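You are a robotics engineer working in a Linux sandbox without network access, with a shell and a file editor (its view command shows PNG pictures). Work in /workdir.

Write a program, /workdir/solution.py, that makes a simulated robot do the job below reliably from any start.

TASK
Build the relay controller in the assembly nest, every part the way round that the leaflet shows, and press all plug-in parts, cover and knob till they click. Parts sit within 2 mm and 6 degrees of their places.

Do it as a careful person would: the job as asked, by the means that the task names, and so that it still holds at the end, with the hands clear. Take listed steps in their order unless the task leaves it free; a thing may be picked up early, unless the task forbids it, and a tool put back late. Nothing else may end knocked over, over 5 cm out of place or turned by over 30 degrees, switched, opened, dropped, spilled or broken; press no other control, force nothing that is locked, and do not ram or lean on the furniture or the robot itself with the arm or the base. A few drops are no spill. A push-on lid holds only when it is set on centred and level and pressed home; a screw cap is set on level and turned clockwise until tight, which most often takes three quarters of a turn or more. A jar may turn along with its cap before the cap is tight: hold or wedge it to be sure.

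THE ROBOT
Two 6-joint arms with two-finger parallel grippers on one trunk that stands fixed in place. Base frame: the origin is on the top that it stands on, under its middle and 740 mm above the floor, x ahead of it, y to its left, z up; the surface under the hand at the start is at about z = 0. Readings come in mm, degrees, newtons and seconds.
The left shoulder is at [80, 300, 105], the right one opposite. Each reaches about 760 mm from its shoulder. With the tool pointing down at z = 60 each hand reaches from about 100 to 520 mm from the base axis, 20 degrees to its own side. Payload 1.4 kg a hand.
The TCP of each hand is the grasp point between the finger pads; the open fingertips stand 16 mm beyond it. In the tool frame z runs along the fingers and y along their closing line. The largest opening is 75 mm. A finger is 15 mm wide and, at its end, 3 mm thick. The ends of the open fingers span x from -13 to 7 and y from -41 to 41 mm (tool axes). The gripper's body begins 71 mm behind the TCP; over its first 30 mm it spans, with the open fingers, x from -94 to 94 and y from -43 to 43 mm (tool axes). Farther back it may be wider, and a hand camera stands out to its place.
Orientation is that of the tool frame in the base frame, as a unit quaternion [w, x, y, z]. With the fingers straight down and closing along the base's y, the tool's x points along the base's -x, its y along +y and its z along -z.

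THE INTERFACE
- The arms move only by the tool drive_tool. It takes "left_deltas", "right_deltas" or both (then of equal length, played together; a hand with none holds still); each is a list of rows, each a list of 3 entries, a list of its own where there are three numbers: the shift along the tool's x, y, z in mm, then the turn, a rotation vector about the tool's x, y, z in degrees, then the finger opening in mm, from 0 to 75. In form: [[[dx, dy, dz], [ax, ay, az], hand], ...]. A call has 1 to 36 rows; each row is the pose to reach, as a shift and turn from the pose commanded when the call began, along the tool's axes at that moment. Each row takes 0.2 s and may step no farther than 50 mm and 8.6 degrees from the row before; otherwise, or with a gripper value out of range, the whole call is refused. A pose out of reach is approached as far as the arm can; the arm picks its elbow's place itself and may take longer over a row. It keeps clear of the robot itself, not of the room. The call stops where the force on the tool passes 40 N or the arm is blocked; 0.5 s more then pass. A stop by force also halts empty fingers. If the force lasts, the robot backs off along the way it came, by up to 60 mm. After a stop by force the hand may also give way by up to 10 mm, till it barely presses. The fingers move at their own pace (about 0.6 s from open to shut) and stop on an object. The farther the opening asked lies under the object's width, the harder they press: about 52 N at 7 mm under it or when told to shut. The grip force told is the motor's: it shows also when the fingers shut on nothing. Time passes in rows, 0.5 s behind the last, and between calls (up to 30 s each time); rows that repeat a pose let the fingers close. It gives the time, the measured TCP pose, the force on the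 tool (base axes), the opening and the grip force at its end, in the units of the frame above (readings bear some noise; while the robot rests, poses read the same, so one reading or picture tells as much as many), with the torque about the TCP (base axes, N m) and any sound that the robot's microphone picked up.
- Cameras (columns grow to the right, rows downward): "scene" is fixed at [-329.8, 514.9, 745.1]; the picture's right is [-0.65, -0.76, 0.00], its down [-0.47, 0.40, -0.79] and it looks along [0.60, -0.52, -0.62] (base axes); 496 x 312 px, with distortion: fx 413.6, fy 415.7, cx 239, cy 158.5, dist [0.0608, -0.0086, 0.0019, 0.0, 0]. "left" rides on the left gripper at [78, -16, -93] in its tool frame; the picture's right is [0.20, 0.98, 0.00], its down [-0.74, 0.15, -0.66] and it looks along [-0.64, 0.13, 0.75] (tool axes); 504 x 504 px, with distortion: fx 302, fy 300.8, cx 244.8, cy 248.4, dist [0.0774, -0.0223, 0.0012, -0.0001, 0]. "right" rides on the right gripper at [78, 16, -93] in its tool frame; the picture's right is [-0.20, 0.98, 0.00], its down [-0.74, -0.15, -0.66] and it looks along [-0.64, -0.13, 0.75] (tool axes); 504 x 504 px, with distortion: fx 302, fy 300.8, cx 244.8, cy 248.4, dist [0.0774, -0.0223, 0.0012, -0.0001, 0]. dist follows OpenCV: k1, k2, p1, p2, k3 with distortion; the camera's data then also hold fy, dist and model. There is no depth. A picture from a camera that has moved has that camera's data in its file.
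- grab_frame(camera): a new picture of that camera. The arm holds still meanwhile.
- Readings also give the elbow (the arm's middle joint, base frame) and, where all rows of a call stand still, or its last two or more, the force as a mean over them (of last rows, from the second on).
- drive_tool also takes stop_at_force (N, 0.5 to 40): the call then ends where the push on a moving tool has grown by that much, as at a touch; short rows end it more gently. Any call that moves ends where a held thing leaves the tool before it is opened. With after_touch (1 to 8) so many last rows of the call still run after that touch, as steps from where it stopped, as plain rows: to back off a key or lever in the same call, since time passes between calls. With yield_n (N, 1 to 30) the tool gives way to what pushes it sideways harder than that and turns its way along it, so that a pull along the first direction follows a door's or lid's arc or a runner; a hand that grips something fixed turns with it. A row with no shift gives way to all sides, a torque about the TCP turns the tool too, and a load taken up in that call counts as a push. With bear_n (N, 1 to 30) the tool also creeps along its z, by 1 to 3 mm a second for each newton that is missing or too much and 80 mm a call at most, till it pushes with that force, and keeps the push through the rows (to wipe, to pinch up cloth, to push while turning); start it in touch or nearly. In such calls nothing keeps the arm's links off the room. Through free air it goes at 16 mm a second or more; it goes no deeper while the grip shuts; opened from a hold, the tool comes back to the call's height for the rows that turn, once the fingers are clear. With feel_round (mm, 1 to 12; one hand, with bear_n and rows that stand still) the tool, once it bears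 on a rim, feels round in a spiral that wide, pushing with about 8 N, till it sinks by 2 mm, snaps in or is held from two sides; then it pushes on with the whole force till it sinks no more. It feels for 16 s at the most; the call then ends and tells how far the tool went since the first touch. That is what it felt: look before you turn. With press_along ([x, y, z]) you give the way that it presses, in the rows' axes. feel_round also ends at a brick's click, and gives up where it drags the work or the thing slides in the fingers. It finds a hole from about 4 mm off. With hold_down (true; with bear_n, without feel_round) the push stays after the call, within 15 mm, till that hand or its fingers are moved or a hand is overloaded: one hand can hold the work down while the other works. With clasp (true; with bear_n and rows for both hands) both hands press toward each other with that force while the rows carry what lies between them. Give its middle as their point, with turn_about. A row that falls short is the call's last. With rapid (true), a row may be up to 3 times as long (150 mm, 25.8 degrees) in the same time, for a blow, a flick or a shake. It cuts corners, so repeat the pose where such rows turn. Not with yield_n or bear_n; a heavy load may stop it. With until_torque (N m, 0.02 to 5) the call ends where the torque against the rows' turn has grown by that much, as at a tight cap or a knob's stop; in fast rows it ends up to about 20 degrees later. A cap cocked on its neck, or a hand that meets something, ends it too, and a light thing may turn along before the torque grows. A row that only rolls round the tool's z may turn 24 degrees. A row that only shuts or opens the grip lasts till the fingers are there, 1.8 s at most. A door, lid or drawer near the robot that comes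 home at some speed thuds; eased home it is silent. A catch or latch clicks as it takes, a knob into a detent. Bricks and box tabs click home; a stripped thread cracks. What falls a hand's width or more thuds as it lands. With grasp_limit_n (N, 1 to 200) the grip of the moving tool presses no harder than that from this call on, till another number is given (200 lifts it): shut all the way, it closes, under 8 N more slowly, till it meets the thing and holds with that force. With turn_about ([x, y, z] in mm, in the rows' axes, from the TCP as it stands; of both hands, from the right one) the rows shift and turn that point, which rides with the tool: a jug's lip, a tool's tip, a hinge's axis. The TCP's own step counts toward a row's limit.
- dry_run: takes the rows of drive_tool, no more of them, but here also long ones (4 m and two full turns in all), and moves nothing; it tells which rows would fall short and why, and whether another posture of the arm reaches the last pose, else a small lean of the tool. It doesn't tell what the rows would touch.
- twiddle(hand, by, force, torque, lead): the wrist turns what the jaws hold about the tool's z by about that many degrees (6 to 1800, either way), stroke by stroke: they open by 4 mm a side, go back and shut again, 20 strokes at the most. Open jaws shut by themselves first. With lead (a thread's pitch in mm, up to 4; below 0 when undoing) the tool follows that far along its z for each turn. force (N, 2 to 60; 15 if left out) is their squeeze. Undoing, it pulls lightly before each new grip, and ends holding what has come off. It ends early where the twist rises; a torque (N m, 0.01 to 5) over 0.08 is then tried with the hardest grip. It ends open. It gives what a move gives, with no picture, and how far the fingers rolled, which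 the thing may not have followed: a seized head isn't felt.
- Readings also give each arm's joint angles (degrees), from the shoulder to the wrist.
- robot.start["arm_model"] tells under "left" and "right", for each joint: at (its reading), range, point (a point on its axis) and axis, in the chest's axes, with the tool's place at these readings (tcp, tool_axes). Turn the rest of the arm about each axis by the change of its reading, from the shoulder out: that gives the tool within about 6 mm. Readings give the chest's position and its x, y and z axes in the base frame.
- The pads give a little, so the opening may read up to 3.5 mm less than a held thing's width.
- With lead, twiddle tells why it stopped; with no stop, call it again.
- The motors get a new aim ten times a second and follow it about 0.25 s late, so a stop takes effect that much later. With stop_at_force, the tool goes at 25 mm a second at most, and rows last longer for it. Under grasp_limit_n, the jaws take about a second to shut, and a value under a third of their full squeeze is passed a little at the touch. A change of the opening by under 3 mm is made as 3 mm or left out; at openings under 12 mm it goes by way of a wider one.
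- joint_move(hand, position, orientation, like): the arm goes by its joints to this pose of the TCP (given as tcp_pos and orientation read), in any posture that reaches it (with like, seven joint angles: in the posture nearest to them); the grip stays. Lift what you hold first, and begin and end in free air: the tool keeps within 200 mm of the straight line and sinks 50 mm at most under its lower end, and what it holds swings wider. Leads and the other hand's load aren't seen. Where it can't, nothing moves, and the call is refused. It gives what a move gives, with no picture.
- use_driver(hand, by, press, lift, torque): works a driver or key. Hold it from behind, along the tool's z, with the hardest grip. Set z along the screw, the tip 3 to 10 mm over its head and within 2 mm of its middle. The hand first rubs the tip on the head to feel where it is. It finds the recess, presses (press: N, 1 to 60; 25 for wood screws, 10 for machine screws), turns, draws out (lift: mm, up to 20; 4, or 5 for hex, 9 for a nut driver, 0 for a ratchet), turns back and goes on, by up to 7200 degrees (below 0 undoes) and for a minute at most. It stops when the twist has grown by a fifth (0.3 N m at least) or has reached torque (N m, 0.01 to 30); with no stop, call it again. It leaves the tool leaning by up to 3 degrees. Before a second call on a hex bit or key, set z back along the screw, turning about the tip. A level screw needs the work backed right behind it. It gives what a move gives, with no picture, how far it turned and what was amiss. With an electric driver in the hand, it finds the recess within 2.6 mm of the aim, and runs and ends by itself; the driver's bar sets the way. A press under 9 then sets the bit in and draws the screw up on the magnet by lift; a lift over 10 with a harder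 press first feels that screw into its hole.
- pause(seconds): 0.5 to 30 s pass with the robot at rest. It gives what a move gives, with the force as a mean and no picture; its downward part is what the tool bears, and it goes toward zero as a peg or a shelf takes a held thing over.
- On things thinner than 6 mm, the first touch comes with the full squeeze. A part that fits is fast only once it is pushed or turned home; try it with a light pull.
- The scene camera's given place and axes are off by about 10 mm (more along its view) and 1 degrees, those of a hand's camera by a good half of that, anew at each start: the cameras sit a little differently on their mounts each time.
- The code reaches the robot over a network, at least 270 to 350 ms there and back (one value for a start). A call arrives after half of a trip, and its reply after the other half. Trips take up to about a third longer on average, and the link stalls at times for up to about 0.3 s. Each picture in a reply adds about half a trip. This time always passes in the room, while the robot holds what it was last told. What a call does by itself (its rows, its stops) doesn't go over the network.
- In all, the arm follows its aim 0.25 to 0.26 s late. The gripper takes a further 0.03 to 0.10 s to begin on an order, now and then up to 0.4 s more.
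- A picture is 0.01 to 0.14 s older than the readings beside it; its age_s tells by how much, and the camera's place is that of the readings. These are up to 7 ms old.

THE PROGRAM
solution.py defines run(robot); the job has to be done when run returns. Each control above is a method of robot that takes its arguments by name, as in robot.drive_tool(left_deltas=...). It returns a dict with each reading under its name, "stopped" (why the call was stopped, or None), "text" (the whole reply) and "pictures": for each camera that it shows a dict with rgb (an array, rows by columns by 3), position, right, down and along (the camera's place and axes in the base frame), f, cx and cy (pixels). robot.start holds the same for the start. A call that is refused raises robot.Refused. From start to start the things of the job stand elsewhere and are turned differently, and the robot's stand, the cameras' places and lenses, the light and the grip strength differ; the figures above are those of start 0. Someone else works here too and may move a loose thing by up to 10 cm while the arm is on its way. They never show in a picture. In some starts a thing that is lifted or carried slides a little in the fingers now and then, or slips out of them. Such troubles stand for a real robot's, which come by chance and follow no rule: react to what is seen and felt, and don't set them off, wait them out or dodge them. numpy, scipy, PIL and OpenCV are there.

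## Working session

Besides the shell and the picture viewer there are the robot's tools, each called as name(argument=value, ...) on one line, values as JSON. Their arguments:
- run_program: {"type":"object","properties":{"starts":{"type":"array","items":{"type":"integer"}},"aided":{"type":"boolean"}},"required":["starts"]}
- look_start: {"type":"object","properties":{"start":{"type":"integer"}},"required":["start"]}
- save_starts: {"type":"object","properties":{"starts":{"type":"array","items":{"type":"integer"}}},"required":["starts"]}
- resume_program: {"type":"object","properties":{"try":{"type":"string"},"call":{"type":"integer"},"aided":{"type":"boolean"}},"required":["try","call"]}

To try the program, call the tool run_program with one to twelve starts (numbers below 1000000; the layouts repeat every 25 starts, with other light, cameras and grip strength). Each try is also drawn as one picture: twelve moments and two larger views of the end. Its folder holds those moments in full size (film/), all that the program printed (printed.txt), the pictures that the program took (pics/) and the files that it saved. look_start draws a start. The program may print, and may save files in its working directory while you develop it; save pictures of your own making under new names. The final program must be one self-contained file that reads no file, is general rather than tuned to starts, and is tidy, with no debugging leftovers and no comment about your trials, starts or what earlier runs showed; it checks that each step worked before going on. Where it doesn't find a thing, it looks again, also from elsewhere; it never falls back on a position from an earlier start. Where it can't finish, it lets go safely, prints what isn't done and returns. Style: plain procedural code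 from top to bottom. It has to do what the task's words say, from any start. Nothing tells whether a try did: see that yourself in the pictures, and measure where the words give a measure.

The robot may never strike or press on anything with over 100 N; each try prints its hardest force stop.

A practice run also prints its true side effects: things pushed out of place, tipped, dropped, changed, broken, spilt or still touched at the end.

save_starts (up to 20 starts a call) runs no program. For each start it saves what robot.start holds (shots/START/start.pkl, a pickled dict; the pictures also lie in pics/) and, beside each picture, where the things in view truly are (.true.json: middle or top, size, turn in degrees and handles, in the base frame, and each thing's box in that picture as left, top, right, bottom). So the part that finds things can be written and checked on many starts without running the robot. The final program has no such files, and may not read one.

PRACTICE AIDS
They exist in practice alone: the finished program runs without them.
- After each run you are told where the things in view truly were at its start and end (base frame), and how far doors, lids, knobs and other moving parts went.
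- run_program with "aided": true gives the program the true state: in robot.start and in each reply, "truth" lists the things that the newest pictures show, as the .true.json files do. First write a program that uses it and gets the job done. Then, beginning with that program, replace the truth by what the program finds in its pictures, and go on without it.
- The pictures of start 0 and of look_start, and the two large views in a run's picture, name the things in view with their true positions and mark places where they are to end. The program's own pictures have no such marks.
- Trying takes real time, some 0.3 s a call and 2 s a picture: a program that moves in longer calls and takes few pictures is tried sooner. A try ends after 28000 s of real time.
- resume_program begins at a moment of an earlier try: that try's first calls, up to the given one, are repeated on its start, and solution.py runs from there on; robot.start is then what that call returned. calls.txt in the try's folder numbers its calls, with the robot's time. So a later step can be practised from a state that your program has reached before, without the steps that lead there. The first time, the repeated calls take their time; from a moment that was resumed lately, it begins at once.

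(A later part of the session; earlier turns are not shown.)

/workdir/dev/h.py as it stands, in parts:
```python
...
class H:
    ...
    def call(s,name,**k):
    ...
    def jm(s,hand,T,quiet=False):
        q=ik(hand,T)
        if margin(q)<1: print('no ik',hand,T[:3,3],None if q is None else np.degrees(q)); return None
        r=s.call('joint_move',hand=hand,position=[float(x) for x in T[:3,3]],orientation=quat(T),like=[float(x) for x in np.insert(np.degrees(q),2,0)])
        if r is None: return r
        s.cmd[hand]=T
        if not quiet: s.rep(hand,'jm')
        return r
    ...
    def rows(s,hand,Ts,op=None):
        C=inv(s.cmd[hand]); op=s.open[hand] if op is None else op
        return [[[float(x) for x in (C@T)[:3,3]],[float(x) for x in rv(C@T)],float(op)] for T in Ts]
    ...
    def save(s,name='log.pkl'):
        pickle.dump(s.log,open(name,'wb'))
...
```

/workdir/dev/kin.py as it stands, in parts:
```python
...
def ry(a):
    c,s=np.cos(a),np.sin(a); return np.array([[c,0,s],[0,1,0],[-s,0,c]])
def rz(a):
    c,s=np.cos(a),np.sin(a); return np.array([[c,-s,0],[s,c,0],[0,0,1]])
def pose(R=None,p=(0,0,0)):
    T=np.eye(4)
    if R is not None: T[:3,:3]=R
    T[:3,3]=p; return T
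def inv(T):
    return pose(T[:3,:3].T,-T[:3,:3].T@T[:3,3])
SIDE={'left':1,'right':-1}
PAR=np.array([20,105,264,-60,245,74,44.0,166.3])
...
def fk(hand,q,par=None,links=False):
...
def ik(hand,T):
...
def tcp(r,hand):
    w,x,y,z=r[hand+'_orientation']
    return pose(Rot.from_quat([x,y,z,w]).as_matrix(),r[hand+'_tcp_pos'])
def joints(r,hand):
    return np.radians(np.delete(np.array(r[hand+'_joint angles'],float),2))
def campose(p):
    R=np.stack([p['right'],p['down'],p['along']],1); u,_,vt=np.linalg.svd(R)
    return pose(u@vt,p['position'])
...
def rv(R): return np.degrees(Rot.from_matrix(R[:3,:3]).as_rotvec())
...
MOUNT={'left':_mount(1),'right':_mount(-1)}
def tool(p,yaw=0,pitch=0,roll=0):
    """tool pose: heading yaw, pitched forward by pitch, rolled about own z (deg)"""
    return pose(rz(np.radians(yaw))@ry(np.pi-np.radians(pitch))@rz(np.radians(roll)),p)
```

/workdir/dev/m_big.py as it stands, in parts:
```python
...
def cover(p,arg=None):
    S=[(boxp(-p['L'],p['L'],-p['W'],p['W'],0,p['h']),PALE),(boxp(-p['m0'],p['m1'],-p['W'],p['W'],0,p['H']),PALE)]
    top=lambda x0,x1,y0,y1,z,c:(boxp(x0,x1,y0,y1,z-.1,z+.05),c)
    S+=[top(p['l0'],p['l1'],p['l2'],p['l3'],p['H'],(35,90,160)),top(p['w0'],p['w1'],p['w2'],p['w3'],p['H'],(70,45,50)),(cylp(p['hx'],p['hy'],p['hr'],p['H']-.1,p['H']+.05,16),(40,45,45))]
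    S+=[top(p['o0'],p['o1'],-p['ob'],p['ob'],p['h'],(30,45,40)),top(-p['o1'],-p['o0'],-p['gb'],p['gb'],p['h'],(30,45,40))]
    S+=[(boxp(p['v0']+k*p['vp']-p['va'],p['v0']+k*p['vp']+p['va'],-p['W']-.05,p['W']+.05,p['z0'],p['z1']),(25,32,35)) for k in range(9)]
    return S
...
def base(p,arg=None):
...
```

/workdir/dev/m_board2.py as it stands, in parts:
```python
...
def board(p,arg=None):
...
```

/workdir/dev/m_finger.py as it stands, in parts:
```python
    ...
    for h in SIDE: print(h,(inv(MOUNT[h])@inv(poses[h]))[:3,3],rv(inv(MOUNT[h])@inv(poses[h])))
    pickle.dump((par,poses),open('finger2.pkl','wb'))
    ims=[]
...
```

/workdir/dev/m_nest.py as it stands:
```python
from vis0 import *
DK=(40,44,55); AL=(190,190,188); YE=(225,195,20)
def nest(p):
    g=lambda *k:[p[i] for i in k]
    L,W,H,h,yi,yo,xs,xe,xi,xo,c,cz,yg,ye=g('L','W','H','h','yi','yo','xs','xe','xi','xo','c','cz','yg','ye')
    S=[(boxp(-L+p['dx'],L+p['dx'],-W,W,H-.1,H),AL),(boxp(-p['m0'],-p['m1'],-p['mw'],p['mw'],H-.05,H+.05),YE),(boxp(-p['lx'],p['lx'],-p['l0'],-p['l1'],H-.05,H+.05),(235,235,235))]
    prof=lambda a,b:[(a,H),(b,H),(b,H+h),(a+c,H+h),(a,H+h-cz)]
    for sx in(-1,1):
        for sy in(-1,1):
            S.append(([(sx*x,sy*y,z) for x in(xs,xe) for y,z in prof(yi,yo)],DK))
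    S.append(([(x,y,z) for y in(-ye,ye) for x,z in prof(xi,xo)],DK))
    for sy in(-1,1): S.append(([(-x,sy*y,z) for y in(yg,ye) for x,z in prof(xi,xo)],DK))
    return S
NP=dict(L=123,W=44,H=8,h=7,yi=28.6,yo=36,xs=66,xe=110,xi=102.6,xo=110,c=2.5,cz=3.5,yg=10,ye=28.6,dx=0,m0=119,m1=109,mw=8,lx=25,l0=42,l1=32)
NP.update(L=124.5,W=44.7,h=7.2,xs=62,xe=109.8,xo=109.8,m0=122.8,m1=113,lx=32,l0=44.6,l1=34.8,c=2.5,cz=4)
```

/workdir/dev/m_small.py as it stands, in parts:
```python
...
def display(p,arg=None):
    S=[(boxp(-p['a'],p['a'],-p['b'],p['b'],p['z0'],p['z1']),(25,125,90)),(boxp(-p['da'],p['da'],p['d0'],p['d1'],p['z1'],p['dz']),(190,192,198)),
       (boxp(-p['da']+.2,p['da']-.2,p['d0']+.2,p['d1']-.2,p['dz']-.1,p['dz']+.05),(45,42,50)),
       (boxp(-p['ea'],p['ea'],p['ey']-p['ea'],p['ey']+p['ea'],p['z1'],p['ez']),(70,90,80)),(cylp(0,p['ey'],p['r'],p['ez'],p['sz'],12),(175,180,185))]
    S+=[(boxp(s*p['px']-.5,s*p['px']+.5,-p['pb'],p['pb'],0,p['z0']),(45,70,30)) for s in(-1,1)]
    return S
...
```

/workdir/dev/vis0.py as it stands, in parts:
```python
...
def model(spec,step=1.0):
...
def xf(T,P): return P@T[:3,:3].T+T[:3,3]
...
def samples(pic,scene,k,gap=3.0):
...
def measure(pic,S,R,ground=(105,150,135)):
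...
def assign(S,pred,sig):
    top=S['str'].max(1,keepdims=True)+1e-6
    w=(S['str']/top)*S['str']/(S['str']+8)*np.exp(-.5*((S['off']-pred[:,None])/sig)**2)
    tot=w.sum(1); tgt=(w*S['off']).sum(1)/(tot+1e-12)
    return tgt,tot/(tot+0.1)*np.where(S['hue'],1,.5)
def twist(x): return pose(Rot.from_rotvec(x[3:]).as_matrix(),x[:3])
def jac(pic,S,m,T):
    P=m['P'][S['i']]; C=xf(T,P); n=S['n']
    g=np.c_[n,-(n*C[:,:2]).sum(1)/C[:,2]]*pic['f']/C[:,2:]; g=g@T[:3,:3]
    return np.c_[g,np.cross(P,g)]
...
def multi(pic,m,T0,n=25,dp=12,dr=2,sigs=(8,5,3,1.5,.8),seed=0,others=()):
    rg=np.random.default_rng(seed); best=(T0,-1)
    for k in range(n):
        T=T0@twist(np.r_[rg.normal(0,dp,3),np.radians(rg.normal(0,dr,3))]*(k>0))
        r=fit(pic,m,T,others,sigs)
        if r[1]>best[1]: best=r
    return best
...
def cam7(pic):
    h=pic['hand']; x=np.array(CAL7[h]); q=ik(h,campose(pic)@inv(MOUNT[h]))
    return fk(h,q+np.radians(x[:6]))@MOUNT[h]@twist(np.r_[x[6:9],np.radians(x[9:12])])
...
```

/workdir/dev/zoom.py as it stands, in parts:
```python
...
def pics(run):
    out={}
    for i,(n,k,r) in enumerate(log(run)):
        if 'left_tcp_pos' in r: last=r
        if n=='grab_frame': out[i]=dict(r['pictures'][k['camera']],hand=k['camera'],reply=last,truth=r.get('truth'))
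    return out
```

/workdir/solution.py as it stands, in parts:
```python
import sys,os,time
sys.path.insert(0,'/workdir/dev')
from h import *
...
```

```bash
cd /workdir/dev; cat > cal.py <<'E'
from vis0 import *; from zoom import *; import pickle
from scipy.optimize import least_squares
import m_nest,m_big,m_board2,m_small,m_finger
np.set_printoptions(precision=2,suppress=True,linewidth=200)
def info(p,m,T):
    S=samples(p,[(m,T)],0); measure(p,S,2); J=jac(p,S,m,T); tg,w=assign(S,np.zeros(len(J)),.6); return J.T@(J*w[:,None])
if __name__=='__main__':
    O=[dict(o,obj='nest',hand='right') for o in pickle.load(open('obs9.pkl','rb')) if o['name'] in('pose','settled','above')]
    P=pics(7); P8=pics(8)
    def add(obj,p,m,T): O.append(dict(obj=obj,hand=p['hand'],T=T,H=info(p,m,T),C=campose(p),r=p['reply']))
    m=model(m_nest.nest(pickle.load(open('nest2.pkl','rb'))[0]))
    for i in P:
        if i>=217:
            T,q=multi(P[i],m,inv(cam7(P[i]))@pose(rz(-np.pi/2),(302,-70,0)),5,3,1)
            if q>.7: add('nest',P[i],m,T)
    par,poses=pickle.load(open('board2.pkl','rb')); m=model(m_board2.board(par))
    for i,T in poses.items():
        if i!=157: add('board',P[i],m,T)
    B=pickle.load(open('big.pkl','rb'))
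    par,poses=B['cover']; m=model(m_big.cover(par))
    for k,i in enumerate((201,205,209,213)): add('cover',P[i],m,poses[k])
    par,poses=B['base']; m=model(m_big.base(par))
    for k,p in enumerate([P[i] for i in(185,189,193,197,128,132,136)]+[P8[i] for i in(172,176,180,184)]):
        if k not in(6,8): add('base',p,m,poses[k])
    par,poses=pickle.load(open('small2.pkl','rb'))['display']; m=model(m_small.display(par))
    for i,T in poses.items(): add('display',P8[i],m,T)
    pickle.dump(O,open('obsall.pkl','wb')); print(len(O))
E
python3 cal.py; cat > /tmp/b.py <<'E'
import sys; sys.path.insert(0,'/workdir/dev')
from cal import *
O=pickle.load(open('obsall.pkl','rb')); fp,fpos=pickle.load(open('finger2.pkl','rb'))
W0=dict(nest=(302,-70,-90),board=(350,210,-90),base=(167,86,46),cover=(552,211,41),display=(401,-479,-52))
def axes(hand,q):
    T,pts=fk(hand,q,links=True); s=SIDE[hand]; y=rz(-s*q[0])[:,1]; R=rz(-s*q[0])@ry(q[1]+q[2]+q[3])
    return T,[np.array([60,300*s,0.]),pts[0],pts[1],pts[2],pts[3],pts[3]],[np.array([0,0,-s]),y,y,y,-s*R[:,0],-s*T[:3,2]]
def grav(hand,q):
    T,p,a=axes(hand,q); ms=[(1.4,(p[1]+p[2])/2,1),(1.0,(p[2]+p[3])/2,2),(.45,(p[3]+p[4])/2,3),(.4,xf(T,np.array([-44,0,-150.])),4),(.8,xf(T,np.array([-35,0,-80.])),5)]
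    return np.array([sum(a[j]@np.cross(c-p[j],[0,0,-9.81*m])/1000 for m,c,k in ms if k>=j) for j in range(6)])
for o in O:
    o['q']=ik(o['hand'],o['C']@inv(MOUNT[o['hand']])); o['g']=grav(o['hand'],o['q'])
    Cv=np.linalg.inv(o['H'])+np.diag([.7,.7,.5,.002,.002,.002])**2; o['L']=np.linalg.cholesky(np.linalg.inv(Cv)).T
print('grav range',np.min([o['g'] for o in O],0),np.max([o['g'] for o in O],0))
def run(use,mount_sd):
    n=2*36
    def res(x,raw=False):
        out=[]
        for o in O:
            k=36*(o['hand']=='right'); q=o['q']; v=x[k:k+36]
            dq=v[:6]+v[6:12]*o['g']+v[12:18]*np.tanh(o['g']/.1)+v[24:30]*(q-[0,.4,1.5,1,1.57,0])
            C=fk(o['hand'],q+np.radians(dq),PAR+np.r_[v[30:36],0,0])@inv(fpos[o['hand']])@twist(np.r_[v[18:21],np.radians(v[21:24])])
            j=n+3*list(W0).index(o['obj']); w=np.array(W0[o['obj']])+x[j:j+3]; D=inv(o['T'])@inv(C)@pose(rz(np.radians(w[2])),(w[0],w[1],0))
            e=np.r_[D[:3,3],np.radians(rv(D))]; out.append(e*[1,1,1,57.3,57.3,57.3] if raw else o['L']@e)
        if raw: return np.array(out)
        sd=np.r_[[3]*6,[.5 if 'g' in use else 1e-4]*6,[.5 if 'b' in use else 1e-4]*6,[mount_sd]*3,[mount_sd/3]*3,[1 if 's' in use else 1e-4]*6,[3 if 'p' in use else 1e-4]*6]
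        return np.r_[np.concatenate(out),x[:n]/np.r_[sd,sd],x[n:]/10]
    r=least_squares(res,np.zeros(n+15),x_scale='jac',max_nfev=6); x=r.x
    print(use,mount_sd,'cost',round(r.cost,1),'rms',res(x,True).std(0))
    for k in(0,36): print('  off',x[k:k+6],'mount',x[k+18:k+24],*[f'\n      {c} {x[k+a:k+a+6]}' for c,a in(('g',6),('b',12),('s',24),('p',30)) if c in use])
    print('  obj',x[n:])
for use,ms in(('',.01),('',3),('g',3),('gb',3),('gs',3),('gp',3),('g',.01)): run(use,ms)
E
python3 /tmp/b.py
```

```text
71
grav range [ 0.    0.93  4.66 -0.4  -0.45 -0.03] [ 0.   12.62  6.38  1.34  0.59  0.04]
 0.01 cost 15232.0 rms [7.51 3.   2.83 1.22 1.88 0.61]
  off [-0.09  0.11  0.12  0.18  0.18  0.04] mount [ 0. -0.  0.  0.  0.  0.]
  off [-0.07  0.12  0.13  0.17  0.17  0.03] mount [-0.   -0.01 -0.    0.   -0.   -0.  ]
  obj [ 0.07  0.64  0.03  0.05 -0.1  -0.03 -0.75 -0.69 -0.04  0.29 -0.28 -0.1  -0.18 -0.51  0.04]
 3 cost 14670.3 rms [7.47 2.95 2.82 1.19 1.87 0.57]
  off [-0.08  0.1   0.11  0.16  0.16  0.03] mount [ 0.31 -0.23  0.05  0.1   0.1   0.02]
  off [-0.07  0.11  0.12  0.16  0.16  0.03] mount [-0.26 -0.39 -0.    0.09 -0.1  -0.04]
  obj [ 0.06  0.61  0.03  0.05 -0.09 -0.03 -0.69 -0.64 -0.03  0.3  -0.24 -0.09 -0.18 -0.49  0.04]
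g 3 cost 13256.5 rms [7.1  2.84 2.64 1.15 1.78 0.58]
  off [-0.08  0.08  0.09  0.13  0.15  0.03] mount [ 0.29 -0.16  0.03  0.08  0.1   0.02] 
      g [0.   0.01 0.02 0.23 0.19 0.11]
  off [-0.06  0.09  0.09  0.13  0.14  0.03] mount [-0.24 -0.29 -0.02  0.07 -0.09 -0.03] 
      g [-0.    0.01  0.02  0.19  0.2   0.01]
  obj [ 0.02  0.53  0.03  0.   -0.09 -0.03 -0.65 -0.56 -0.03  0.19 -0.22 -0.08 -0.21 -0.41  0.04]
gb 3 cost 12211.9 rms [6.79 2.73 2.57 1.11 1.71 0.59]
  off [-0.07  0.07  0.08  0.12  0.14  0.03] mount [ 0.28 -0.11  0.02  0.06  0.09  0.02] 
      g [0.   0.01 0.01 0.2  0.17 0.1 ] 
      b [0.   0.07 0.08 0.1  0.02 0.24]
  off [-0.06  0.07  0.08  0.11  0.13  0.03] mount [-0.23 -0.23 -0.04  0.06 -0.09 -0.03] 
      g [-0.    0.01  0.01  0.16  0.17  0.  ] 
      b [0.   0.07 0.08 0.1  0.05 0.  ]
  obj [-0.02  0.48  0.03 -0.03 -0.09 -0.02 -0.63 -0.52 -0.03  0.13 -0.21 -0.07 -0.23 -0.37  0.03]
gs 3 cost 12822.1 rms [6.88 2.72 2.67 1.14 1.78 0.54]
  off [-0.07  0.08  0.08  0.13  0.14  0.03] mount [ 0.27 -0.15  0.03  0.07  0.09  0.02] 
      g [0.   0.01 0.02 0.22 0.18 0.1 ] 
      s [-0.11 -0.14  0.05  0.14 -0.11 -0.01]
  off [-0.06  0.08  0.09  0.13  0.14  0.02] mount [-0.22 -0.27 -0.02  0.07 -0.08 -0.03] 
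      g [ 0.    0.01  0.02  0.18  0.18 -0.  ] 
      s [-0.08 -0.08  0.06  0.11 -0.12 -0.01]
  obj [ 0.03  0.5   0.03  0.01 -0.08 -0.03 -0.6  -0.53 -0.03  0.2  -0.22 -0.08 -0.19 -0.38  0.04]
gp 3 cost 12912.9 rms [6.77 2.7  2.68 1.16 1.81 0.59]
  off [-0.08  0.08  0.08  0.13  0.14  0.03] mount [ 0.28 -0.12  0.02  0.07  0.09  0.02] 
      g [-0.    0.01  0.01  0.22  0.19  0.11] 
      p [-0.37 -0.15 -0.19  0.21 -0.27  0.1 ]
  off [-0.06  0.08  0.08  0.12  0.14  0.03] mount [-0.23 -0.24 -0.04  0.07 -0.09 -0.03] 
      g [0.   0.01 0.01 0.18 0.18 0.  ] 
      p [-0.52 -0.22 -0.24  0.27 -0.39  0.14]
  obj [-0.02  0.5   0.03 -0.04 -0.09 -0.03 -0.67 -0.55 -0.03  0.14 -0.22 -0.08 -0.26 -0.37  0.04]
g 0.01 cost 13694.9 rms [7.16 2.9  2.65 1.17 1.79 0.62]
  off [-0.08  0.09  0.09  0.14  0.15  0.03] mount [ 0. -0.  0.  0.  0.  0.] 
      g [-0.    0.01  0.02  0.24  0.19  0.12]
  off [-0.07  0.09  0.1   0.14  0.15  0.03] mount [-0. -0. -0.  0. -0. -0.] 
      g [-0.    0.01  0.02  0.2   0.19  0.01]
  obj [ 0.02  0.55  0.03 -0.   -0.1  -0.03 -0.68 -0.6  -0.03  0.18 -0.26 -0.09 -0.21 -0.41  0.04]
```

```bash
cd /workdir/dev; python3 - <<'E'
s=open('/tmp/b.py').read()
s=s.replace("r=least_squares(res,np.zeros(n+15),x_scale='jac',max_nfev=6); x=r.x","""x=np.zeros(n+15)
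    for it in range(4):
        r0=res(x)
        if it<2: J=np.array([(res(x+np.eye(len(x))[i]*1e-4)-r0)/1e-4 for i in range(len(x))]).T
        x=x-np.linalg.lstsq(J,r0,rcond=None)[0]
    class r: cost=(res(x)**2).sum()/2""")
open('/tmp/b.py','w').write(s)
E
python3 /tmp/b.py
```

```text
grav range [ 0.    0.93  4.66 -0.4  -0.45 -0.03] [ 0.   12.62  6.38  1.34  0.59  0.04]
 0.01 cost 794.2 rms [0.75 1.03 1.27 0.46 0.38 0.17]
  off [-0.27 -0.16  0.63  2.2   1.44  1.05] mount [-0.  0.  0. -0. -0. -0.]
  off [ 1.15  0.86 -0.52  1.73  1.65  0.88] mount [ 0. -0. -0.  0.  0.  0.]
  obj [ -4.79   3.68   0.76 -11.01   5.24   0.55  -9.94   3.72   0.49  -9.7    6.34   0.92  -4.01   1.66   0.58]
 3 cost 732.6 rms [0.8  0.83 1.24 0.45 0.37 0.18]
  off [-0.29 -0.23  1.08  1.82  1.45  0.95] mount [-0.51  1.54 -0.88  0.04 -0.06 -0.04]
  off [ 1.15  0.87 -0.52  1.66  1.67  0.95] mount [ 0.65 -0.15 -0.49  0.09 -0.   -0.06]
  obj [ -4.69   4.06   0.73 -11.43   5.28   0.48 -10.22   3.82   0.42 -10.33   6.05   0.85  -3.67   2.04   0.53]
g 3 cost 591.7 rms [0.68 0.67 1.02 0.4  0.38 0.18]
  off [-0.23 -0.46  0.57  1.96  1.44  0.96] mount [-0.53  0.76 -0.04  0.01 -0.04 -0.02] 
      g [0.   0.01 0.07 0.26 0.2  0.08]
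  off [ 1.15  0.05 -2.74  1.63  1.69  1.02] mount [ 0.75 -0.45  0.78  0.14 -0.03 -0.1 ] 
      g [ 0.    0.05  0.44  0.04 -0.01 -0.36]
  obj [ -4.81   3.89   0.65 -11.57   4.84   0.42 -10.47   3.5    0.36 -10.97   5.56   0.8   -3.79   1.98   0.45]
gb 3 cost 578.0 rms [0.66 0.63 1.   0.4  0.37 0.18]
  off [-0.23 -0.45  0.57  1.9   1.45  0.92] mount [-0.43  0.93 -0.22  0.01 -0.03 -0.04] 
      g [-0.    0.01  0.08 -0.11 -0.12  0.02] 
      b [ 0.   -0.01  0.02  0.21  0.09  0.18]
  off [ 1.16  0.05 -2.68  1.62  1.69  1.05] mount [ 0.75 -0.46  0.83  0.15 -0.04 -0.11] 
      g [-0.    0.05  0.44  0.04 -0.16 -0.04] 
      b [ 0.    0.   -0.07  0.01  0.05 -0.26]
  obj [ -4.81   4.03   0.64 -11.54   4.98   0.41 -10.37   3.65   0.34 -10.99   5.66   0.8   -3.63   2.01   0.43]
gs 3 cost 569.8 rms [0.66 0.64 0.99 0.41 0.37 0.17]
  off [-0.12  0.18  0.51  1.6   1.44  0.92] mount [-0.44  1.55 -0.79  0.01 -0.03 -0.04] 
      g [ 0.   -0.04  0.09  0.58 -0.1   0.07] 
      s [-0.04  0.13 -0.14  0.65 -0.1   0.03]
  off [ 0.96 -1.2  -1.79  1.56  1.68  1.05] mount [ 0.8  -0.52  0.86  0.18 -0.04 -0.13] 
      g [-0.    0.19  0.29  0.18  0.31 -0.12] 
      s [ 0.13 -0.82  0.2   0.18  0.23  0.04]
  obj [ -4.93   3.29   0.54 -10.81   4.4    0.32 -10.12   2.79   0.28 -11.3    4.76   0.66  -5.02   0.73   0.16]
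gp 3 cost 567.6 rms [0.63 0.63 0.95 0.39 0.38 0.18]
  off [-0.29 -0.74  1.03  2.73  1.46  0.87] mount [-0.34  1.12 -0.53 -0.01 -0.04 -0.07] 
      g [ 0.    0.01 -0.11  0.47  0.15  0.09] 
      p [ 4.88 -5.47  1.91  0.68 -4.42  1.69]
  off [ 1.15 -0.2  -1.97  1.35  1.68  1.  ] mount [ 0.75 -0.81  0.92  0.13 -0.03 -0.1 ] 
      g [ 0.    0.06  0.39  0.1  -0.01 -0.35] 
      p [ 0.74  0.24  1.09 -0.82  0.19  0.68]
  obj [ -4.46   4.31   0.67 -11.12   5.55   0.43 -10.19   4.13   0.37 -10.49   6.24   0.81  -3.26   1.7    0.47]
g 0.01 cost 631.1 rms [0.67 0.76 1.06 0.4  0.39 0.18]
  off [-0.14 -0.32  0.5   2.09  1.43  1.1 ] mount [-0.  0.  0. -0. -0. -0.] 
      g [0.   0.01 0.03 0.35 0.33 0.07]
  off [ 1.17  0.09 -2.35  1.51  1.7   0.96] mount [ 0. -0. -0.  0.  0. -0.] 
      g [ 0.    0.05  0.41  0.04 -0.1  -0.19]
  obj [ -5.13   3.39   0.7  -11.43   4.46   0.48 -10.37   3.2    0.41 -10.62   5.17   0.86  -4.9    2.15   0.52]
```

```bash
cd /workdir/dev; python3 - <<'E'
s=open('/tmp/b.py').read()
s=s.replace("C=fk(o['hand'],q+np.radians(dq),PAR+np.r_[v[30:36],0,0])@","C=twist(np.r_[v[30:33],np.radians(v[33:36])])@fk(o['hand'],q+np.radians(dq))@")
s=s.replace("[3 if 'p' in use else 1e-4]*6]","[10 if 'p' in use else 1e-4]*3,[1 if 'r' in use else 1e-4]*2,1e-4]")
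s=s.replace("x[n:]/10]","x[n:]/np.r_[10,10,10,[.4]*12]]")
s=s[:s.index("for use,ms in")]+"for use,ms in(('g',.5),('p',.5),('gp',.5),('gpr',.5),('gpb',.5),('gps',.5)): run(use,ms)\n"
open('/tmp/b.py','w').write(s)
E
python3 /tmp/b.py
```

```text
grav range [ 0.    0.93  4.66 -0.4  -0.45 -0.03] [ 0.   12.62  6.38  1.34  0.59  0.04]
g 0.5 cost 1082.4 rms [1.46 1.33 1.1  0.4  0.41 0.19]
  off [-0.    1.75 -3.53  2.54  1.56  0.66] mount [ 0.1  -0.14  0.92  0.03 -0.09 -0.14] 
      g [ 0.   -0.09  0.45 -0.13  0.02  0.12]
  off [ 0.42  0.09 -3.18  1.81  1.71  0.89] mount [ 0.61 -0.86  0.92  0.12  0.07 -0.12] 
      g [-0.    0.05  0.5  -0.09  0.11 -0.24]
  obj [-1.8   0.23  0.14 -3.94  2.13 -0.06 -4.78 -0.7  -0.13 -2.7   2.2   0.28 -3.61 -1.55 -0.05]
p 0.5 cost 746.2 rms [0.79 0.84 1.23 0.45 0.37 0.18]
  off [ 0.2  -0.25  0.01  2.92  1.46  0.96] mount [-0.29  1.23 -0.63  0.01 -0.1  -0.02] 
      p [11.45 -2.12 -4.41  0.   -0.   -0.  ]
  off [ 0.62  0.79 -0.11  1.36  1.67  1.01] mount [ 0.48  0.01 -0.77  0.07  0.05 -0.1 ] 
      p [ 6.58 -1.23  1.07 -0.   -0.    0.  ]
  obj [ 3.64  0.25  0.2  -0.08  0.64 -0.04 -0.11  0.43 -0.1  -0.03  0.02  0.31  0.18 -1.09  0.02]
gp 0.5 cost 592.9 rms [0.65 0.65 1.03 0.4  0.37 0.18]
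  off [ 0.2  -0.66  0.09  2.79  1.44  0.92] mount [-0.31  0.76 -0.04 -0.01 -0.08  0.  ] 
      g [0.   0.02 0.03 0.31 0.26 0.08] 
      p [12.09 -2.58 -3.73  0.   -0.   -0.  ]
  off [ 0.6  -0.32 -1.87  1.42  1.69  1.05] mount [ 0.6   0.11  0.14  0.12  0.03 -0.15] 
      g [-0.    0.07  0.37  0.08  0.01 -0.32] 
      p [ 7.41 -0.32 -0.05 -0.   -0.    0.  ]
  obj [ 3.94  0.36  0.15 -0.06  0.34 -0.09  0.13  0.33 -0.15 -0.26 -0.22  0.3   0.15 -0.44 -0.05]
gpr 0.5 cost 162.4 rms [0.57 0.53 0.49 0.24 0.22 0.12]
  off [ 0.25  0.87 -0.43  2.9   1.24  0.94] mount [-0.26  0.4   0.21 -0.01 -0.05  0.02] 
      g [-0.    0.03  0.03  0.37  0.65  0.1 ] 
      p [12.79 -2.12 -3.21 -0.5  -1.29 -0.  ]
  off [ 0.52  0.6  -0.62  1.39  1.23  1.07] mount [ 0.09 -0.01  0.48  0.07  0.02 -0.01] 
      g [-0.    0.04  0.15  0.28  0.67  0.06] 
      p [ 8.88 -0.38 -1.42  0.11 -1.14  0.  ]
  obj [ 3.09  0.37  0.04  0.1   0.02 -0.09 -0.02  0.38 -0.25 -0.42 -0.62  0.26  0.29  0.23 -0.31]
gpb 0.5 cost 580.8 rms [0.64 0.63 1.01 0.4  0.37 0.18]
  off [ 0.18 -0.63  0.32  2.44  1.44  0.88] mount [-0.26  0.66  0.01 -0.01 -0.07 -0.  ] 
      g [ 0.    0.02  0.05 -0.03 -0.08  0.02] 
      b [-0.   -0.02  0.01  0.19  0.11  0.18] 
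      p [12.05 -2.81 -2.08  0.   -0.   -0.  ]
  off [ 0.6  -0.33 -1.78  1.4   1.69  1.08] mount [ 0.6   0.14  0.14  0.12  0.03 -0.15] 
      g [ 0.    0.07  0.37  0.07 -0.17 -0.04] 
      b [ 0.   -0.01 -0.05  0.02  0.06 -0.23] 
      p [ 7.4  -0.37 -0.06 -0.   -0.    0.  ]
  obj [ 3.91  0.32  0.13 -0.15  0.33 -0.1   0.14  0.36 -0.16 -0.2  -0.24  0.3   0.16 -0.45 -0.06]
gps 0.5 cost 574.1 rms [0.63 0.66 0.99 0.42 0.36 0.17]
  off [0.18 0.56 0.9  1.03 1.42 0.95] mount [-0.34  0.64 -0.06 -0.04 -0.07  0.03] 
      g [-0.   -0.1   0.14  0.74 -0.11  0.07] 
      s [ 0.02  0.48 -0.25  0.8  -0.29  0.03] 
      p [11.98 -2.41  3.36  0.   -0.   -0.  ]
  off [ 0.56 -1.71 -0.77  1.27  1.68  1.09] mount [ 0.63  0.16  0.07  0.14  0.02 -0.17] 
      g [-0.    0.22  0.2   0.25  0.31 -0.08] 
      s [ 0.09 -1.06  0.08  0.16  0.22  0.04] 
      p [ 8.   -0.23  0.09 -0.   -0.    0.  ]
  obj [ 3.94  0.29  0.14  0.02  0.44 -0.05  0.14  0.18 -0.12 -0.28 -0.11  0.32  0.08 -0.5  -0.17]
```

```bash
cd /workdir/dev
cat > /tmp/b.py <<'E'
import sys; sys.path.insert(0,'/workdir/dev')
from cal import *
np.set_printoptions(precision=3,suppress=True,linewidth=200)
L=log(9); P=pics(9); print(P[90]['position'],P[90]['right'],P[90]['along'],P[90]['reply']['right_tcp_pos'],P[90]['reply']['right_orientation'])
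cmd=None
for i,(n,k,r) in enumerate(L):
    if n=='joint_move' and k['hand']=='right':
        w,x,y,z=k['orientation']; cmd=pose(Rot.from_quat([x,y,z,w]).as_matrix(),k['position'])
    if n=='drive_tool' and cmd is not None:
        d=k['right_deltas'][-1]; cmd=cmd@twist(np.r_[d[0],np.radians(d[1])])
        if r['stopped']: cmd=tcp(r,'right')
    if n=='grab_frame' and i>=80:
        q=ik('right',campose(P[i])@inv(MOUNT['right'])); qc=ik('right',cmd); q2=ik('right',tcp(P[i]['reply'],'right'))
        if i==80: q0=qc
        print(i,k['name'],'cmd',np.degrees(qc-q0),'q',np.degrees(q-q0),'err',np.degrees(q-qc))
E
python3 /tmp/b.py
```

```text
[ 284.7 -167.8  173.1] [-0.98   0.198  0.004] [ 0.127  0.645 -0.754] [300.2, -89.5, 80.3] [0.0, 0.708, -0.706, -0.001]
80 hyst4-1 cmd [0. 0. 0. 0. 0. 0.] q [-0.186  0.018 -0.268  0.359 -0.441 -0.1  ] err [-0.186  0.018 -0.268  0.359 -0.441 -0.1  ]
83 hyst5+1 cmd [0. 0. 0. 0. 0. 0.] q [-0.09  -0.023  0.072  0.091 -0.21   0.081] err [-0.09  -0.023  0.072  0.091 -0.21   0.081]
86 hyst5-1 cmd [0. 0. 0. 0. 0. 0.] q [-0.082  0.027 -0.102  0.17  -0.201 -0.355] err [-0.082  0.027 -0.102  0.17  -0.201 -0.355]
90 settled cmd [0. 0. 0. 0. 0. 0.] q [-0.081  0.008 -0.109  0.171 -0.2   -0.356] err [-0.081  0.008 -0.109  0.171 -0.2   -0.356]
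92 step cmd [-0.06   0.075 -0.099  0.024  0.    -0.06 ] q [-0.083  0.006 -0.109  0.168 -0.201 -0.352] err [-0.024 -0.069 -0.01   0.144 -0.201 -0.293]
94 step cmd [-0.119  0.15  -0.198  0.048  0.    -0.119] q [-0.085  0.033 -0.148  0.172 -0.2   -0.349] err [ 0.034 -0.116  0.05   0.124 -0.2   -0.231]
96 step cmd [-0.237  0.3   -0.396  0.097  0.    -0.237] q [-0.158  0.034 -0.188  0.171 -0.198 -0.368] err [ 0.079 -0.265  0.209  0.074 -0.198 -0.131]
98 step cmd [-0.119  0.15  -0.198  0.048  0.    -0.119] q [-0.16   0.034 -0.188  0.169 -0.198 -0.364] err [-0.041 -0.116  0.009  0.121 -0.198 -0.245]
100 step cmd [0. 0. 0. 0. 0. 0.] q [-0.089  0.033 -0.212  0.19  -0.201 -0.341] err [-0.089  0.033 -0.212  0.19  -0.201 -0.341]
102 step cmd [ 0.056  0.079 -0.105  0.025  0.     0.056] q [-0.09   0.032 -0.212  0.189 -0.202 -0.341] err [-0.146 -0.047 -0.107  0.163 -0.202 -0.397]
104 step cmd [ 0.112  0.158 -0.209  0.051  0.     0.112] q [ 0.032  0.016 -0.238  0.178 -0.213 -0.166] err [-0.081 -0.143 -0.028  0.127 -0.213 -0.278]
106 step cmd [ 0.224  0.317 -0.42   0.102  0.     0.224] q [ 0.012  0.21  -0.337  0.188 -0.21  -0.163] err [-0.212 -0.107  0.083  0.086 -0.21  -0.387]
108 step cmd [ 0.112  0.158 -0.209  0.051  0.     0.112] q [-0.022  0.246 -0.387  0.198 -0.213 -0.162] err [-0.134  0.088 -0.178  0.147 -0.213 -0.275]
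110 step cmd [0. 0. 0. 0. 0. 0.] q [-0.112  0.227 -0.365  0.183 -0.209 -0.175] err [-0.112  0.227 -0.365  0.183 -0.209 -0.175]
112 step cmd [ 0.     0.016  0.094 -0.11   0.     0.   ] q [-0.113  0.236 -0.068  0.181 -0.195 -0.19 ] err [-0.113  0.22  -0.162  0.291 -0.195 -0.19 ]
114 step cmd [ 0.     0.032  0.187 -0.219  0.     0.   ] q [-0.07   0.246 -0.06   0.16  -0.196 -0.176] err [-0.07   0.214 -0.247  0.38  -0.196 -0.176]
116 step cmd [ 0.     0.065  0.374 -0.439  0.     0.   ] q [-0.055  0.257 -0.013  0.084 -0.196 -0.174] err [-0.055  0.192 -0.386  0.522 -0.196 -0.174]
118 step cmd [ 0.     0.032  0.187 -0.219  0.     0.   ] q [-0.055  0.232  0.024  0.081 -0.195 -0.172] err [-0.055  0.2   -0.163  0.301 -0.195 -0.172]
120 step cmd [0. 0. 0. 0. 0. 0.] q [-0.095  0.232  0.01   0.118 -0.194 -0.191] err [-0.095  0.232  0.01   0.118 -0.194 -0.191]
122 above cmd [ 2.161  4.195  0.075 -4.27   0.     2.161] q [ 1.786  3.994  0.076 -3.865 -0.223  1.728] err [-0.375 -0.201  0.001  0.405 -0.223 -0.433]
124 touch cmd [  1.994   6.004   4.358 -10.263  -0.236   2.156] q [  2.055   5.867   4.629 -10.327  -0.219   2.063] err [ 0.061 -0.138  0.271 -0.064  0.017 -0.093]
127 press cmd [ 1.977  5.592  3.399 -8.891 -0.236  2.139] q [ 2.119  5.001  3.496 -8.574 -0.22   2.109] err [ 0.142 -0.591  0.097  0.318  0.016 -0.03 ]
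129 press cmd [ 1.977  5.725  3.685 -9.31  -0.236  2.139] q [ 2.092  5.201  3.754 -8.98  -0.226  2.132] err [ 0.115 -0.523  0.069  0.33   0.01  -0.007]
131 press cmd [ 1.977  5.86   3.968 -9.728 -0.236  2.139] q [ 2.003  5.278  4.034 -9.43  -0.225  2.039] err [ 0.026 -0.582  0.066  0.298  0.011 -0.1  ]
133 press cmd [  1.977   5.999   4.247 -10.146  -0.236   2.139] q [ 2.064  5.555  4.222 -9.866 -0.228  2.06 ] err [ 0.087 -0.444 -0.024  0.28   0.008 -0.079]
135 press cmd [  1.977   6.212   4.658 -10.771  -0.236   2.139] q [  2.004   5.479   4.976 -10.487  -0.234   2.024] err [ 0.027 -0.733  0.318  0.284  0.002 -0.114]
137 press cmd [  1.977   6.432   5.062 -11.395  -0.236   2.139] q [  2.043   5.674   4.998 -10.787  -0.229   2.017] err [ 0.066 -0.758 -0.064  0.607  0.007 -0.121]
139 press cmd [  1.977   6.736   5.588 -12.224  -0.236   2.138] q [  2.055   5.696   5.03  -10.864  -0.225   2.028] err [ 0.078 -1.04  -0.558  1.36   0.011 -0.11 ]
141 press cmd [  1.977   6.212   4.658 -10.771  -0.236   2.139] q [  2.105   5.648   5.005 -10.729  -0.226   2.026] err [ 0.128 -0.564  0.346  0.042  0.01  -0.113]
143 press cmd [ 1.977  5.725  3.685 -9.31  -0.236  2.139] q [ 2.067  5.641  4.3   -9.617 -0.224  2.007] err [ 0.09  -0.084  0.615 -0.307  0.012 -0.132]
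145 press cmd [ 1.977  5.398  2.963 -8.262 -0.236  2.139] q [ 1.981  5.323  3.736 -8.725 -0.213  1.967] err [ 0.003 -0.075  0.773 -0.462  0.023 -0.173]
147 press cmd [ 1.978  4.282 -0.154 -4.029 -0.236  2.14 ] q [ 2.021  4.585  0.23  -4.435 -0.225  1.952] err [ 0.043  0.303  0.383 -0.406  0.011 -0.188]
151 bear cmd [ 2.154  6.129  3.731 -9.532 -0.251  2.154] q [  2.399   5.52    5.631 -11.73    0.473   2.458] err [ 0.244 -0.609  1.9   -2.198  0.725  0.304]
```

```bash
cd /workdir; cat > solution.py <<'E'
import sys,os,time
sys.path.insert(0,'/workdir/dev')
from h import *
def run(robot):
    h=H(robot); R='right'; t0=time.time(); rg=np.random.default_rng(0)
    T0=tool([300,-200,90],0,0,-60); q0=ik(R,T0); h.jm(R,T0,1)
    def play(qs):
        Ts=[fk(R,q) for q in qs]; r=h.call('drive_tool',right_deltas=h.rows(R,Ts)); h.cmd[R]=Ts[-1]; return tcp(r,R)
    def now(): return (ik(R,tcp(h.last,R))+joints(h.last,R))/2
    d=np.radians([.3,.35,.35,.4,.35,.35]); pat=np.array([1,1,-1,1,1,1])
    A=[3,-2.4,1.9,-1.5,1.2,-.9,.6,-.3,0,0]
    S={'plain':lambda q,e:[q]*3,
       'dith1':lambda q,e:[q+a*d*pat for a in A],
       'dith2':lambda q,e:[q+a*d*pat*.7 for a in A for k in(0,1)],
       'ff1':lambda q,e:[q+d*np.tanh(e/np.radians(.08))]*3+[q],
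       'ff.6':lambda q,e:[q+.6*d*np.tanh(e/np.radians(.08))]*3+[q]}
    for name,f in S.items():
        E=[];Q=[]
        for k in range(10):
            T=T0@pose(Rot.from_rotvec(np.radians(rg.normal(0,.3,3))).as_matrix(),rg.normal(0,1.2,3)); q=ik(R,T)
            M=play(f(q,q-now())); E.append(np.r_[M[:3,3]-T[:3,3],rv(M@inv(T))]); Q.append(np.degrees(now()-q))
        print(name,'mean',np.mean(E,0),'sd',np.std(E,0),'q mean',np.mean(Q,0),'sd',np.std(Q,0))
    for j in range(6):
        play([q0+a*d*pat for a in A]); out=[]
        for a in (.2,.4,.6,.8,1,1.2,.9,.7,.5,.3,.1,-.1):
            q=q0.copy(); q[j]+=np.radians(a); play([q]); out.append(np.degrees(now()-q0)[j])
        print('ramp',j,np.array(out))
    h.save(); print('real',time.time()-t0)
E
```

```text
(no output)
```

run_program(starts=[25,31])

```text
start 25: the program ran to its end; ended at 217 s after 129 calls; force stops 0; side effects: none; picture: runs/010_start25/film.png
truly, at the start (base frame, mm): dark grey housing base middle [164.0, 83.0, 7.0], turned 46.0 degrees; blue main board middle [350.0, 210.0, 13.0], turned -90.0 degrees; yellow plug-in relay middle [393.0, 7.0, 7.0], turned -144.0 degrees; teal plug-in relay middle [355.0, -190.0, 13.0], turned 0.0 degrees; yellow plug-in relay middle [411.0, -112.0, 7.0], turned 19.0 degrees; red fuse carrier middle [311.0, -173.0, 23.0], turned 170.0 degrees; green terminal plug middle [175.0, -241.0, 7.0], turned -100.0 degrees; orange terminal plug middle [461.0, -321.0, 7.0], turned 106.0 degrees; small display board middle [401.0, -479.0, 18.0], turned -52.0 degrees; pale grey housing cover middle [560.0, 268.0, 20.0], turned 42.0 degrees; black knob middle [128.0, -157.0, 8.0], turned 67.0 degrees; foam kit tray middle [300.0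, -340.0, 7.0], turned -90.0 degrees; controller leaflet middle [616.0, -87.0, 133.0], turned -89.0 degrees; finished goods bin middle [635.0, -570.0, 30.0], turned -90.0 degrees
truly, at the end (base frame, mm): dark grey housing base middle [164.0, 83.0, 7.0], turned 46.0 degrees; blue main board middle [350.0, 210.0, 13.0], turned -90.0 degrees; yellow plug-in relay middle [393.0, 7.0, 7.0], turned -144.0 degrees; teal plug-in relay middle [355.0, -190.0, 13.0], turned 0.0 degrees; yellow plug-in relay middle [411.0, -112.0, 7.0], turned 19.0 degrees; red fuse carrier middle [311.0, -173.0, 23.0], turned 170.0 degrees; green terminal plug middle [175.0, -241.0, 7.0], turned -100.0 degrees; small display board middle [401.0, -479.0, 18.0], turned -52.0 degrees; pale grey housing cover middle [560.0, 268.0, 20.0], turned 42.0 degrees; black knob middle [128.0, -157.0, 8.0], turned 67.0 degrees; foam kit tray middle [300.0, -340.0, 7.0], turned -90.0 degrees; controller leaflet middle [616.0, -87.0, 133.0], turned -89.0 degrees
plain mean [-0.51  0.53 -0.45 -0.05  0.18  0.05] sd [0.72 0.71 0.52 0.19 0.24 0.09] q mean [ 0.12  0.14 -0.03  0.06 -0.04  0.08] sd [0.22 0.16 0.22 0.16 0.25 0.22]
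dith1 mean [-0.13 -0.2  -0.22 -0.04  0.08  0.03] sd [0.39 0.39 0.34 0.09 0.1  0.08] q mean [-0.02  0.05  0.02  0.03  0.01 -0.04] sd [0.06 0.07 0.06 0.07 0.06 0.08]
dith2 mean [-0.07 -0.16 -0.35 -0.05  0.07 -0.01] sd [0.49 0.38 0.34 0.16 0.08 0.11] q mean [-0.02  0.05  0.03 -0.    0.01 -0.01] sd [0.09 0.15 0.14 0.08 0.15 0.12]
ff1 mean [-0.04 -0.21 -0.1  -0.05  0.07 -0.03] sd [0.49 0.79 0.42 0.16 0.13 0.14] q mean [-0.03  0.05 -0.02  0.05  0.   -0.  ] sd [0.18 0.13 0.1  0.11 0.13 0.12]
ff.6 mean [ 0.34 -0.42  0.32  0.04  0.03 -0.03] sd [0.66 0.37 0.3  0.11 0.19 0.17] q mean [-0.12  0.01 -0.1   0.08 -0.04 -0.1 ] sd [0.12 0.18 0.18 0.13 0.12 0.11]
ramp 0 [ 0.01  0.21  0.32  0.48  0.49  0.72  0.68  0.61  0.4   0.31  0.29 -0.12]
ramp 1 [-0.01  0.2   0.21  0.5   0.53  0.56  0.67  0.66  0.67  0.48  0.34  0.08]
ramp 2 [ 0.09  0.24  0.24  0.66  0.69  1.17  0.7   0.31  0.21  0.07 -0.13 -0.15]
ramp 3 [-0.1   0.09  0.45  0.47  1.    1.    1.02  0.89  0.92  0.68  0.56  0.51]
ramp 4 [-0.05  0.21  0.21  0.64  0.64  0.9   0.91  0.8   0.8   0.59  0.27  0.32]
ramp 5 [-0.18  0.1   0.22  0.14  0.35  0.63  0.62  0.59  0.5   0.33  0.22  0.11]
real 174.6639530658722

start 31: the program ran to its end; ended at 221 s after 129 calls; force stops 0; side effects: none; picture: runs/010_start31/film.png
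truly, at the start (base frame, mm): dark grey housing base middle [169.0, 72.0, 7.0], turned 62.0 degrees; blue main board middle [399.0, 302.0, 13.0], turned -175.0 degrees; yellow plug-in relay middle [541.0, -394.0, 7.0], turned 125.0 degrees; teal plug-in relay middle [479.0, -275.0, 7.0], turned -79.0 degrees; yellow plug-in relay middle [441.0, -105.0, 7.0], turned 23.0 degrees; red fuse carrier middle [396.0, -291.0, 5.0], turned 93.0 degrees; green terminal plug middle [117.0, -143.0, 7.0], turned 73.0 degrees; small display board middle [412.0, -449.0, 18.0], turned 40.0 degrees; pale grey housing cover middle [386.0, 130.0, 20.0], turned 6.0 degrees; black knob middle [364.0, -197.0, 8.0], turned 63.0 degrees; foam kit tray middle [300.0, -340.0, 7.0], turned -90.0 degrees; controller leaflet middle [622.0, -68.0, 133.0], turned -90.0 degrees; finished goods bin middle [635.0, -570.0, 30.0], turned -90.0 degrees
truly, at the end (base frame, mm): dark grey housing base middle [169.0, 72.0, 7.0], turned 62.0 degrees; blue main board middle [399.0, 302.0, 13.0], turned -175.0 degrees; teal plug-in relay middle [479.0, -275.0, 7.0], turned -79.0 degrees; yellow plug-in relay middle [441.0, -105.0, 7.0], turned 23.0 degrees; red fuse carrier middle [396.0, -291.0, 5.0], turned 93.0 degrees; green terminal plug middle [117.0, -143.0, 7.0], turned 73.0 degrees; orange terminal plug middle [284.0, -529.0, 7.0], turned 99.0 degrees; small display board middle [412.0, -449.0, 18.0], turned 40.0 degrees; pale grey housing cover middle [386.0, 130.0, 20.0], turned 6.0 degrees; black knob middle [364.0, -197.0, 8.0], turned 63.0 degrees; foam kit tray middle [300.0, -340.0, 7.0], turned -90.0 degrees; controller leaflet middle [622.0, -68.0, 133.0], turned -90.0 degrees
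plain mean [-0.38  0.27 -0.48 -0.04  0.19  0.02] sd [0.47 0.51 0.51 0.23 0.25 0.17] q mean [ 0.06  0.15 -0.01  0.06 -0.05  0.03] sd [0.17 0.2  0.26 0.25 0.27 0.2 ]
dith1 mean [ 0.06 -0.17 -0.16 -0.08  0.01 -0.07] sd [0.41 0.25 0.24 0.07 0.08 0.11] q mean [-0.01  0.03  0.03 -0.02  0.07  0.05] sd [0.08 0.06 0.1  0.08 0.06 0.08]
dith2 mean [ 0.09 -0.4  -0.27 -0.01  0.06 -0.01] sd [0.24 0.33 0.26 0.1  0.14 0.1 ] q mean [-0.1   0.02  0.05 -0.03 -0.01 -0.08] sd [0.06 0.08 0.1  0.12 0.11 0.13]
ff1 mean [-0.18 -0.27 -0.08 -0.    0.06 -0.  ] sd [0.48 0.44 0.45 0.08 0.13 0.14] q mean [-0.04 -0.    0.04  0.02 -0.03 -0.04] sd [0.12 0.11 0.14 0.09 0.09 0.11]
ff.6 mean [-0.26 -0.14 -0.24 -0.01  0.08 -0.03] sd [0.3  0.51 0.28 0.15 0.15 0.13] q mean [-0.03  0.01  0.06  0.   -0.02  0.02] sd [0.09 0.15 0.13 0.13 0.11 0.14]
ramp 0 [ 0.04  0.22  0.27  0.59  0.79  0.89  0.69  0.59  0.59  0.44  0.18 -0.2 ]
ramp 1 [-0.07  0.2   0.18  0.51  0.83  0.82  0.88  0.92  0.83  0.84  0.15  0.24]
ramp 2 [0.1  0.27 0.48 0.73 0.89 1.12 1.03 0.74 0.48 0.43 0.13 0.1 ]
ramp 3 [0.13 0.28 0.18 0.53 0.55 0.59 0.58 0.53 0.57 0.34 0.31 0.32]
ramp 4 [0.   0.27 0.27 0.48 0.7  0.91 0.81 0.81 0.81 0.54 0.43 0.05]
ramp 5 [0.04 0.04 0.22 0.22 0.75 0.78 0.78 0.78 0.57 0.61 0.34 0.33]
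real 171.89529752731323
```

```bash
cd /workdir; ls -la --time-style=full-iso runs/01[01]*/ | grep -E "solution|printed|log"; cat runs/01[01]*/printed.txt
```

```text
-rw-r--r--  1 agent agent 2276647 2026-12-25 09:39:20.725190881 +0000 log.pkl
-rw-r--r--  1 agent agent    1326 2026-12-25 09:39:20.725190881 +0000 printed.txt
-rw-r--r--  1 agent agent    1507 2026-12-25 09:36:25.298590837 +0000 solution.py
-rw-r--r--  1 agent agent 2276932 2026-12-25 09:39:16.160798989 +0000 log.pkl
-rw-r--r--  1 agent agent    1279 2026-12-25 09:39:16.160798989 +0000 printed.txt
-rw-r--r--  1 agent agent    1507 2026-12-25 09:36:23.414996199 +0000 solution.py
plain mean [-0.51  0.53 -0.45 -0.05  0.18  0.05] sd [0.72 0.71 0.52 0.19 0.24 0.09] q mean [ 0.12  0.14 -0.03  0.06 -0.04  0.08] sd [0.22 0.16 0.22 0.16 0.25 0.22]
dith1 mean [-0.13 -0.2  -0.22 -0.04  0.08  0.03] sd [0.39 0.39 0.34 0.09 0.1  0.08] q mean [-0.02  0.05  0.02  0.03  0.01 -0.04] sd [0.06 0.07 0.06 0.07 0.06 0.08]
dith2 mean [-0.07 -0.16 -0.35 -0.05  0.07 -0.01] sd [0.49 0.38 0.34 0.16 0.08 0.11] q mean [-0.02  0.05  0.03 -0.    0.01 -0.01] sd [0.09 0.15 0.14 0.08 0.15 0.12]
ff1 mean [-0.04 -0.21 -0.1  -0.05  0.07 -0.03] sd [0.49 0.79 0.42 0.16 0.13 0.14] q mean [-0.03  0.05 -0.02  0.05  0.   -0.  ] sd [0.18 0.13 0.1  0.11 0.13 0.12]
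ff.6 mean [ 0.34 -0.42  0.32  0.04  0.03 -0.03] sd [0.66 0.37 0.3  0.11 0.19 0.17] q mean [-0.12  0.01 -0.1   0.08 -0.04 -0.1 ] sd [0.12 0.18 0.18 0.13 0.12 0.11]
ramp 0 [ 0.01  0.21  0.32  0.48  0.49  0.72  0.68  0.61  0.4   0.31  0.29 -0.12]
ramp 1 [-0.01  0.2   0.21  0.5   0.53  0.56  0.67  0.66  0.67  0.48  0.34  0.08]
ramp 2 [ 0.09  0.24  0.24  0.66  0.69  1.17  0.7   0.31  0.21  0.07 -0.13 -0.15]
ramp 3 [-0.1   0.09  0.45  0.47  1.    1.    1.02  0.89  0.92  0.68  0.56  0.51]
ramp 4 [-0.05  0.21  0.21  0.64  0.64  0.9   0.91  0.8   0.8   0.59  0.27  0.32]
ramp 5 [-0.18  0.1   0.22  0.14  0.35  0.63  0.62  0.59  0.5   0.33  0.22  0.11]
real 174.6639530658722
plain mean [-0.38  0.27 -0.48 -0.04  0.19  0.02] sd [0.47 0.51 0.51 0.23 0.25 0.17] q mean [ 0.06  0.15 -0.01  0.06 -0.05  0.03] sd [0.17 0.2  0.26 0.25 0.27 0.2 ]
dith1 mean [ 0.06 -0.17 -0.16 -0.08  0.01 -0.07] sd [0.41 0.25 0.24 0.07 0.08 0.11] q mean [-0.01  0.03  0.03 -0.02  0.07  0.05] sd [0.08 0.06 0.1  0.08 0.06 0.08]
dith2 mean [ 0.09 -0.4  -0.27 -0.01  0.06 -0.01] sd [0.24 0.33 0.26 0.1  0.14 0.1 ] q mean [-0.1   0.02  0.05 -0.03 -0.01 -0.08] sd [0.06 0.08 0.1  0.12 0.11 0.13]
ff1 mean [-0.18 -0.27 -0.08 -0.    0.06 -0.  ] sd [0.48 0.44 0.45 0.08 0.13 0.14] q mean [-0.04 -0.    0.04  0.02 -0.03 -0.04] sd [0.12 0.11 0.14 0.09 0.09 0.11]
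ff.6 mean [-0.26 -0.14 -0.24 -0.01  0.08 -0.03] sd [0.3  0.51 0.28 0.15 0.15 0.13] q mean [-0.03  0.01  0.06  0.   -0.02  0.02] sd [0.09 0.15 0.13 0.13 0.11 0.14]
ramp 0 [ 0.04  0.22  0.27  0.59  0.79  0.89  0.69  0.59  0.59  0.44  0.18 -0.2 ]
ramp 1 [-0.07  0.2   0.18  0.51  0.83  0.82  0.88  0.92  0.83  0.84  0.15  0.24]
ramp 2 [0.1  0.27 0.48 0.73 0.89 1.12 1.03 0.74 0.48 0.43 0.13 0.1 ]
ramp 3 [0.13 0.28 0.18 0.53 0.55 0.59 0.58 0.53 0.57 0.34 0.31 0.32]
ramp 4 [0.   0.27 0.27 0.48 0.7  0.91 0.81 0.81 0.81 0.54 0.43 0.05]
ramp 5 [0.04 0.04 0.22 0.22 0.75 0.78 0.78 0.78 0.57 0.61 0.34 0.33]
real 171.89529752731323
```

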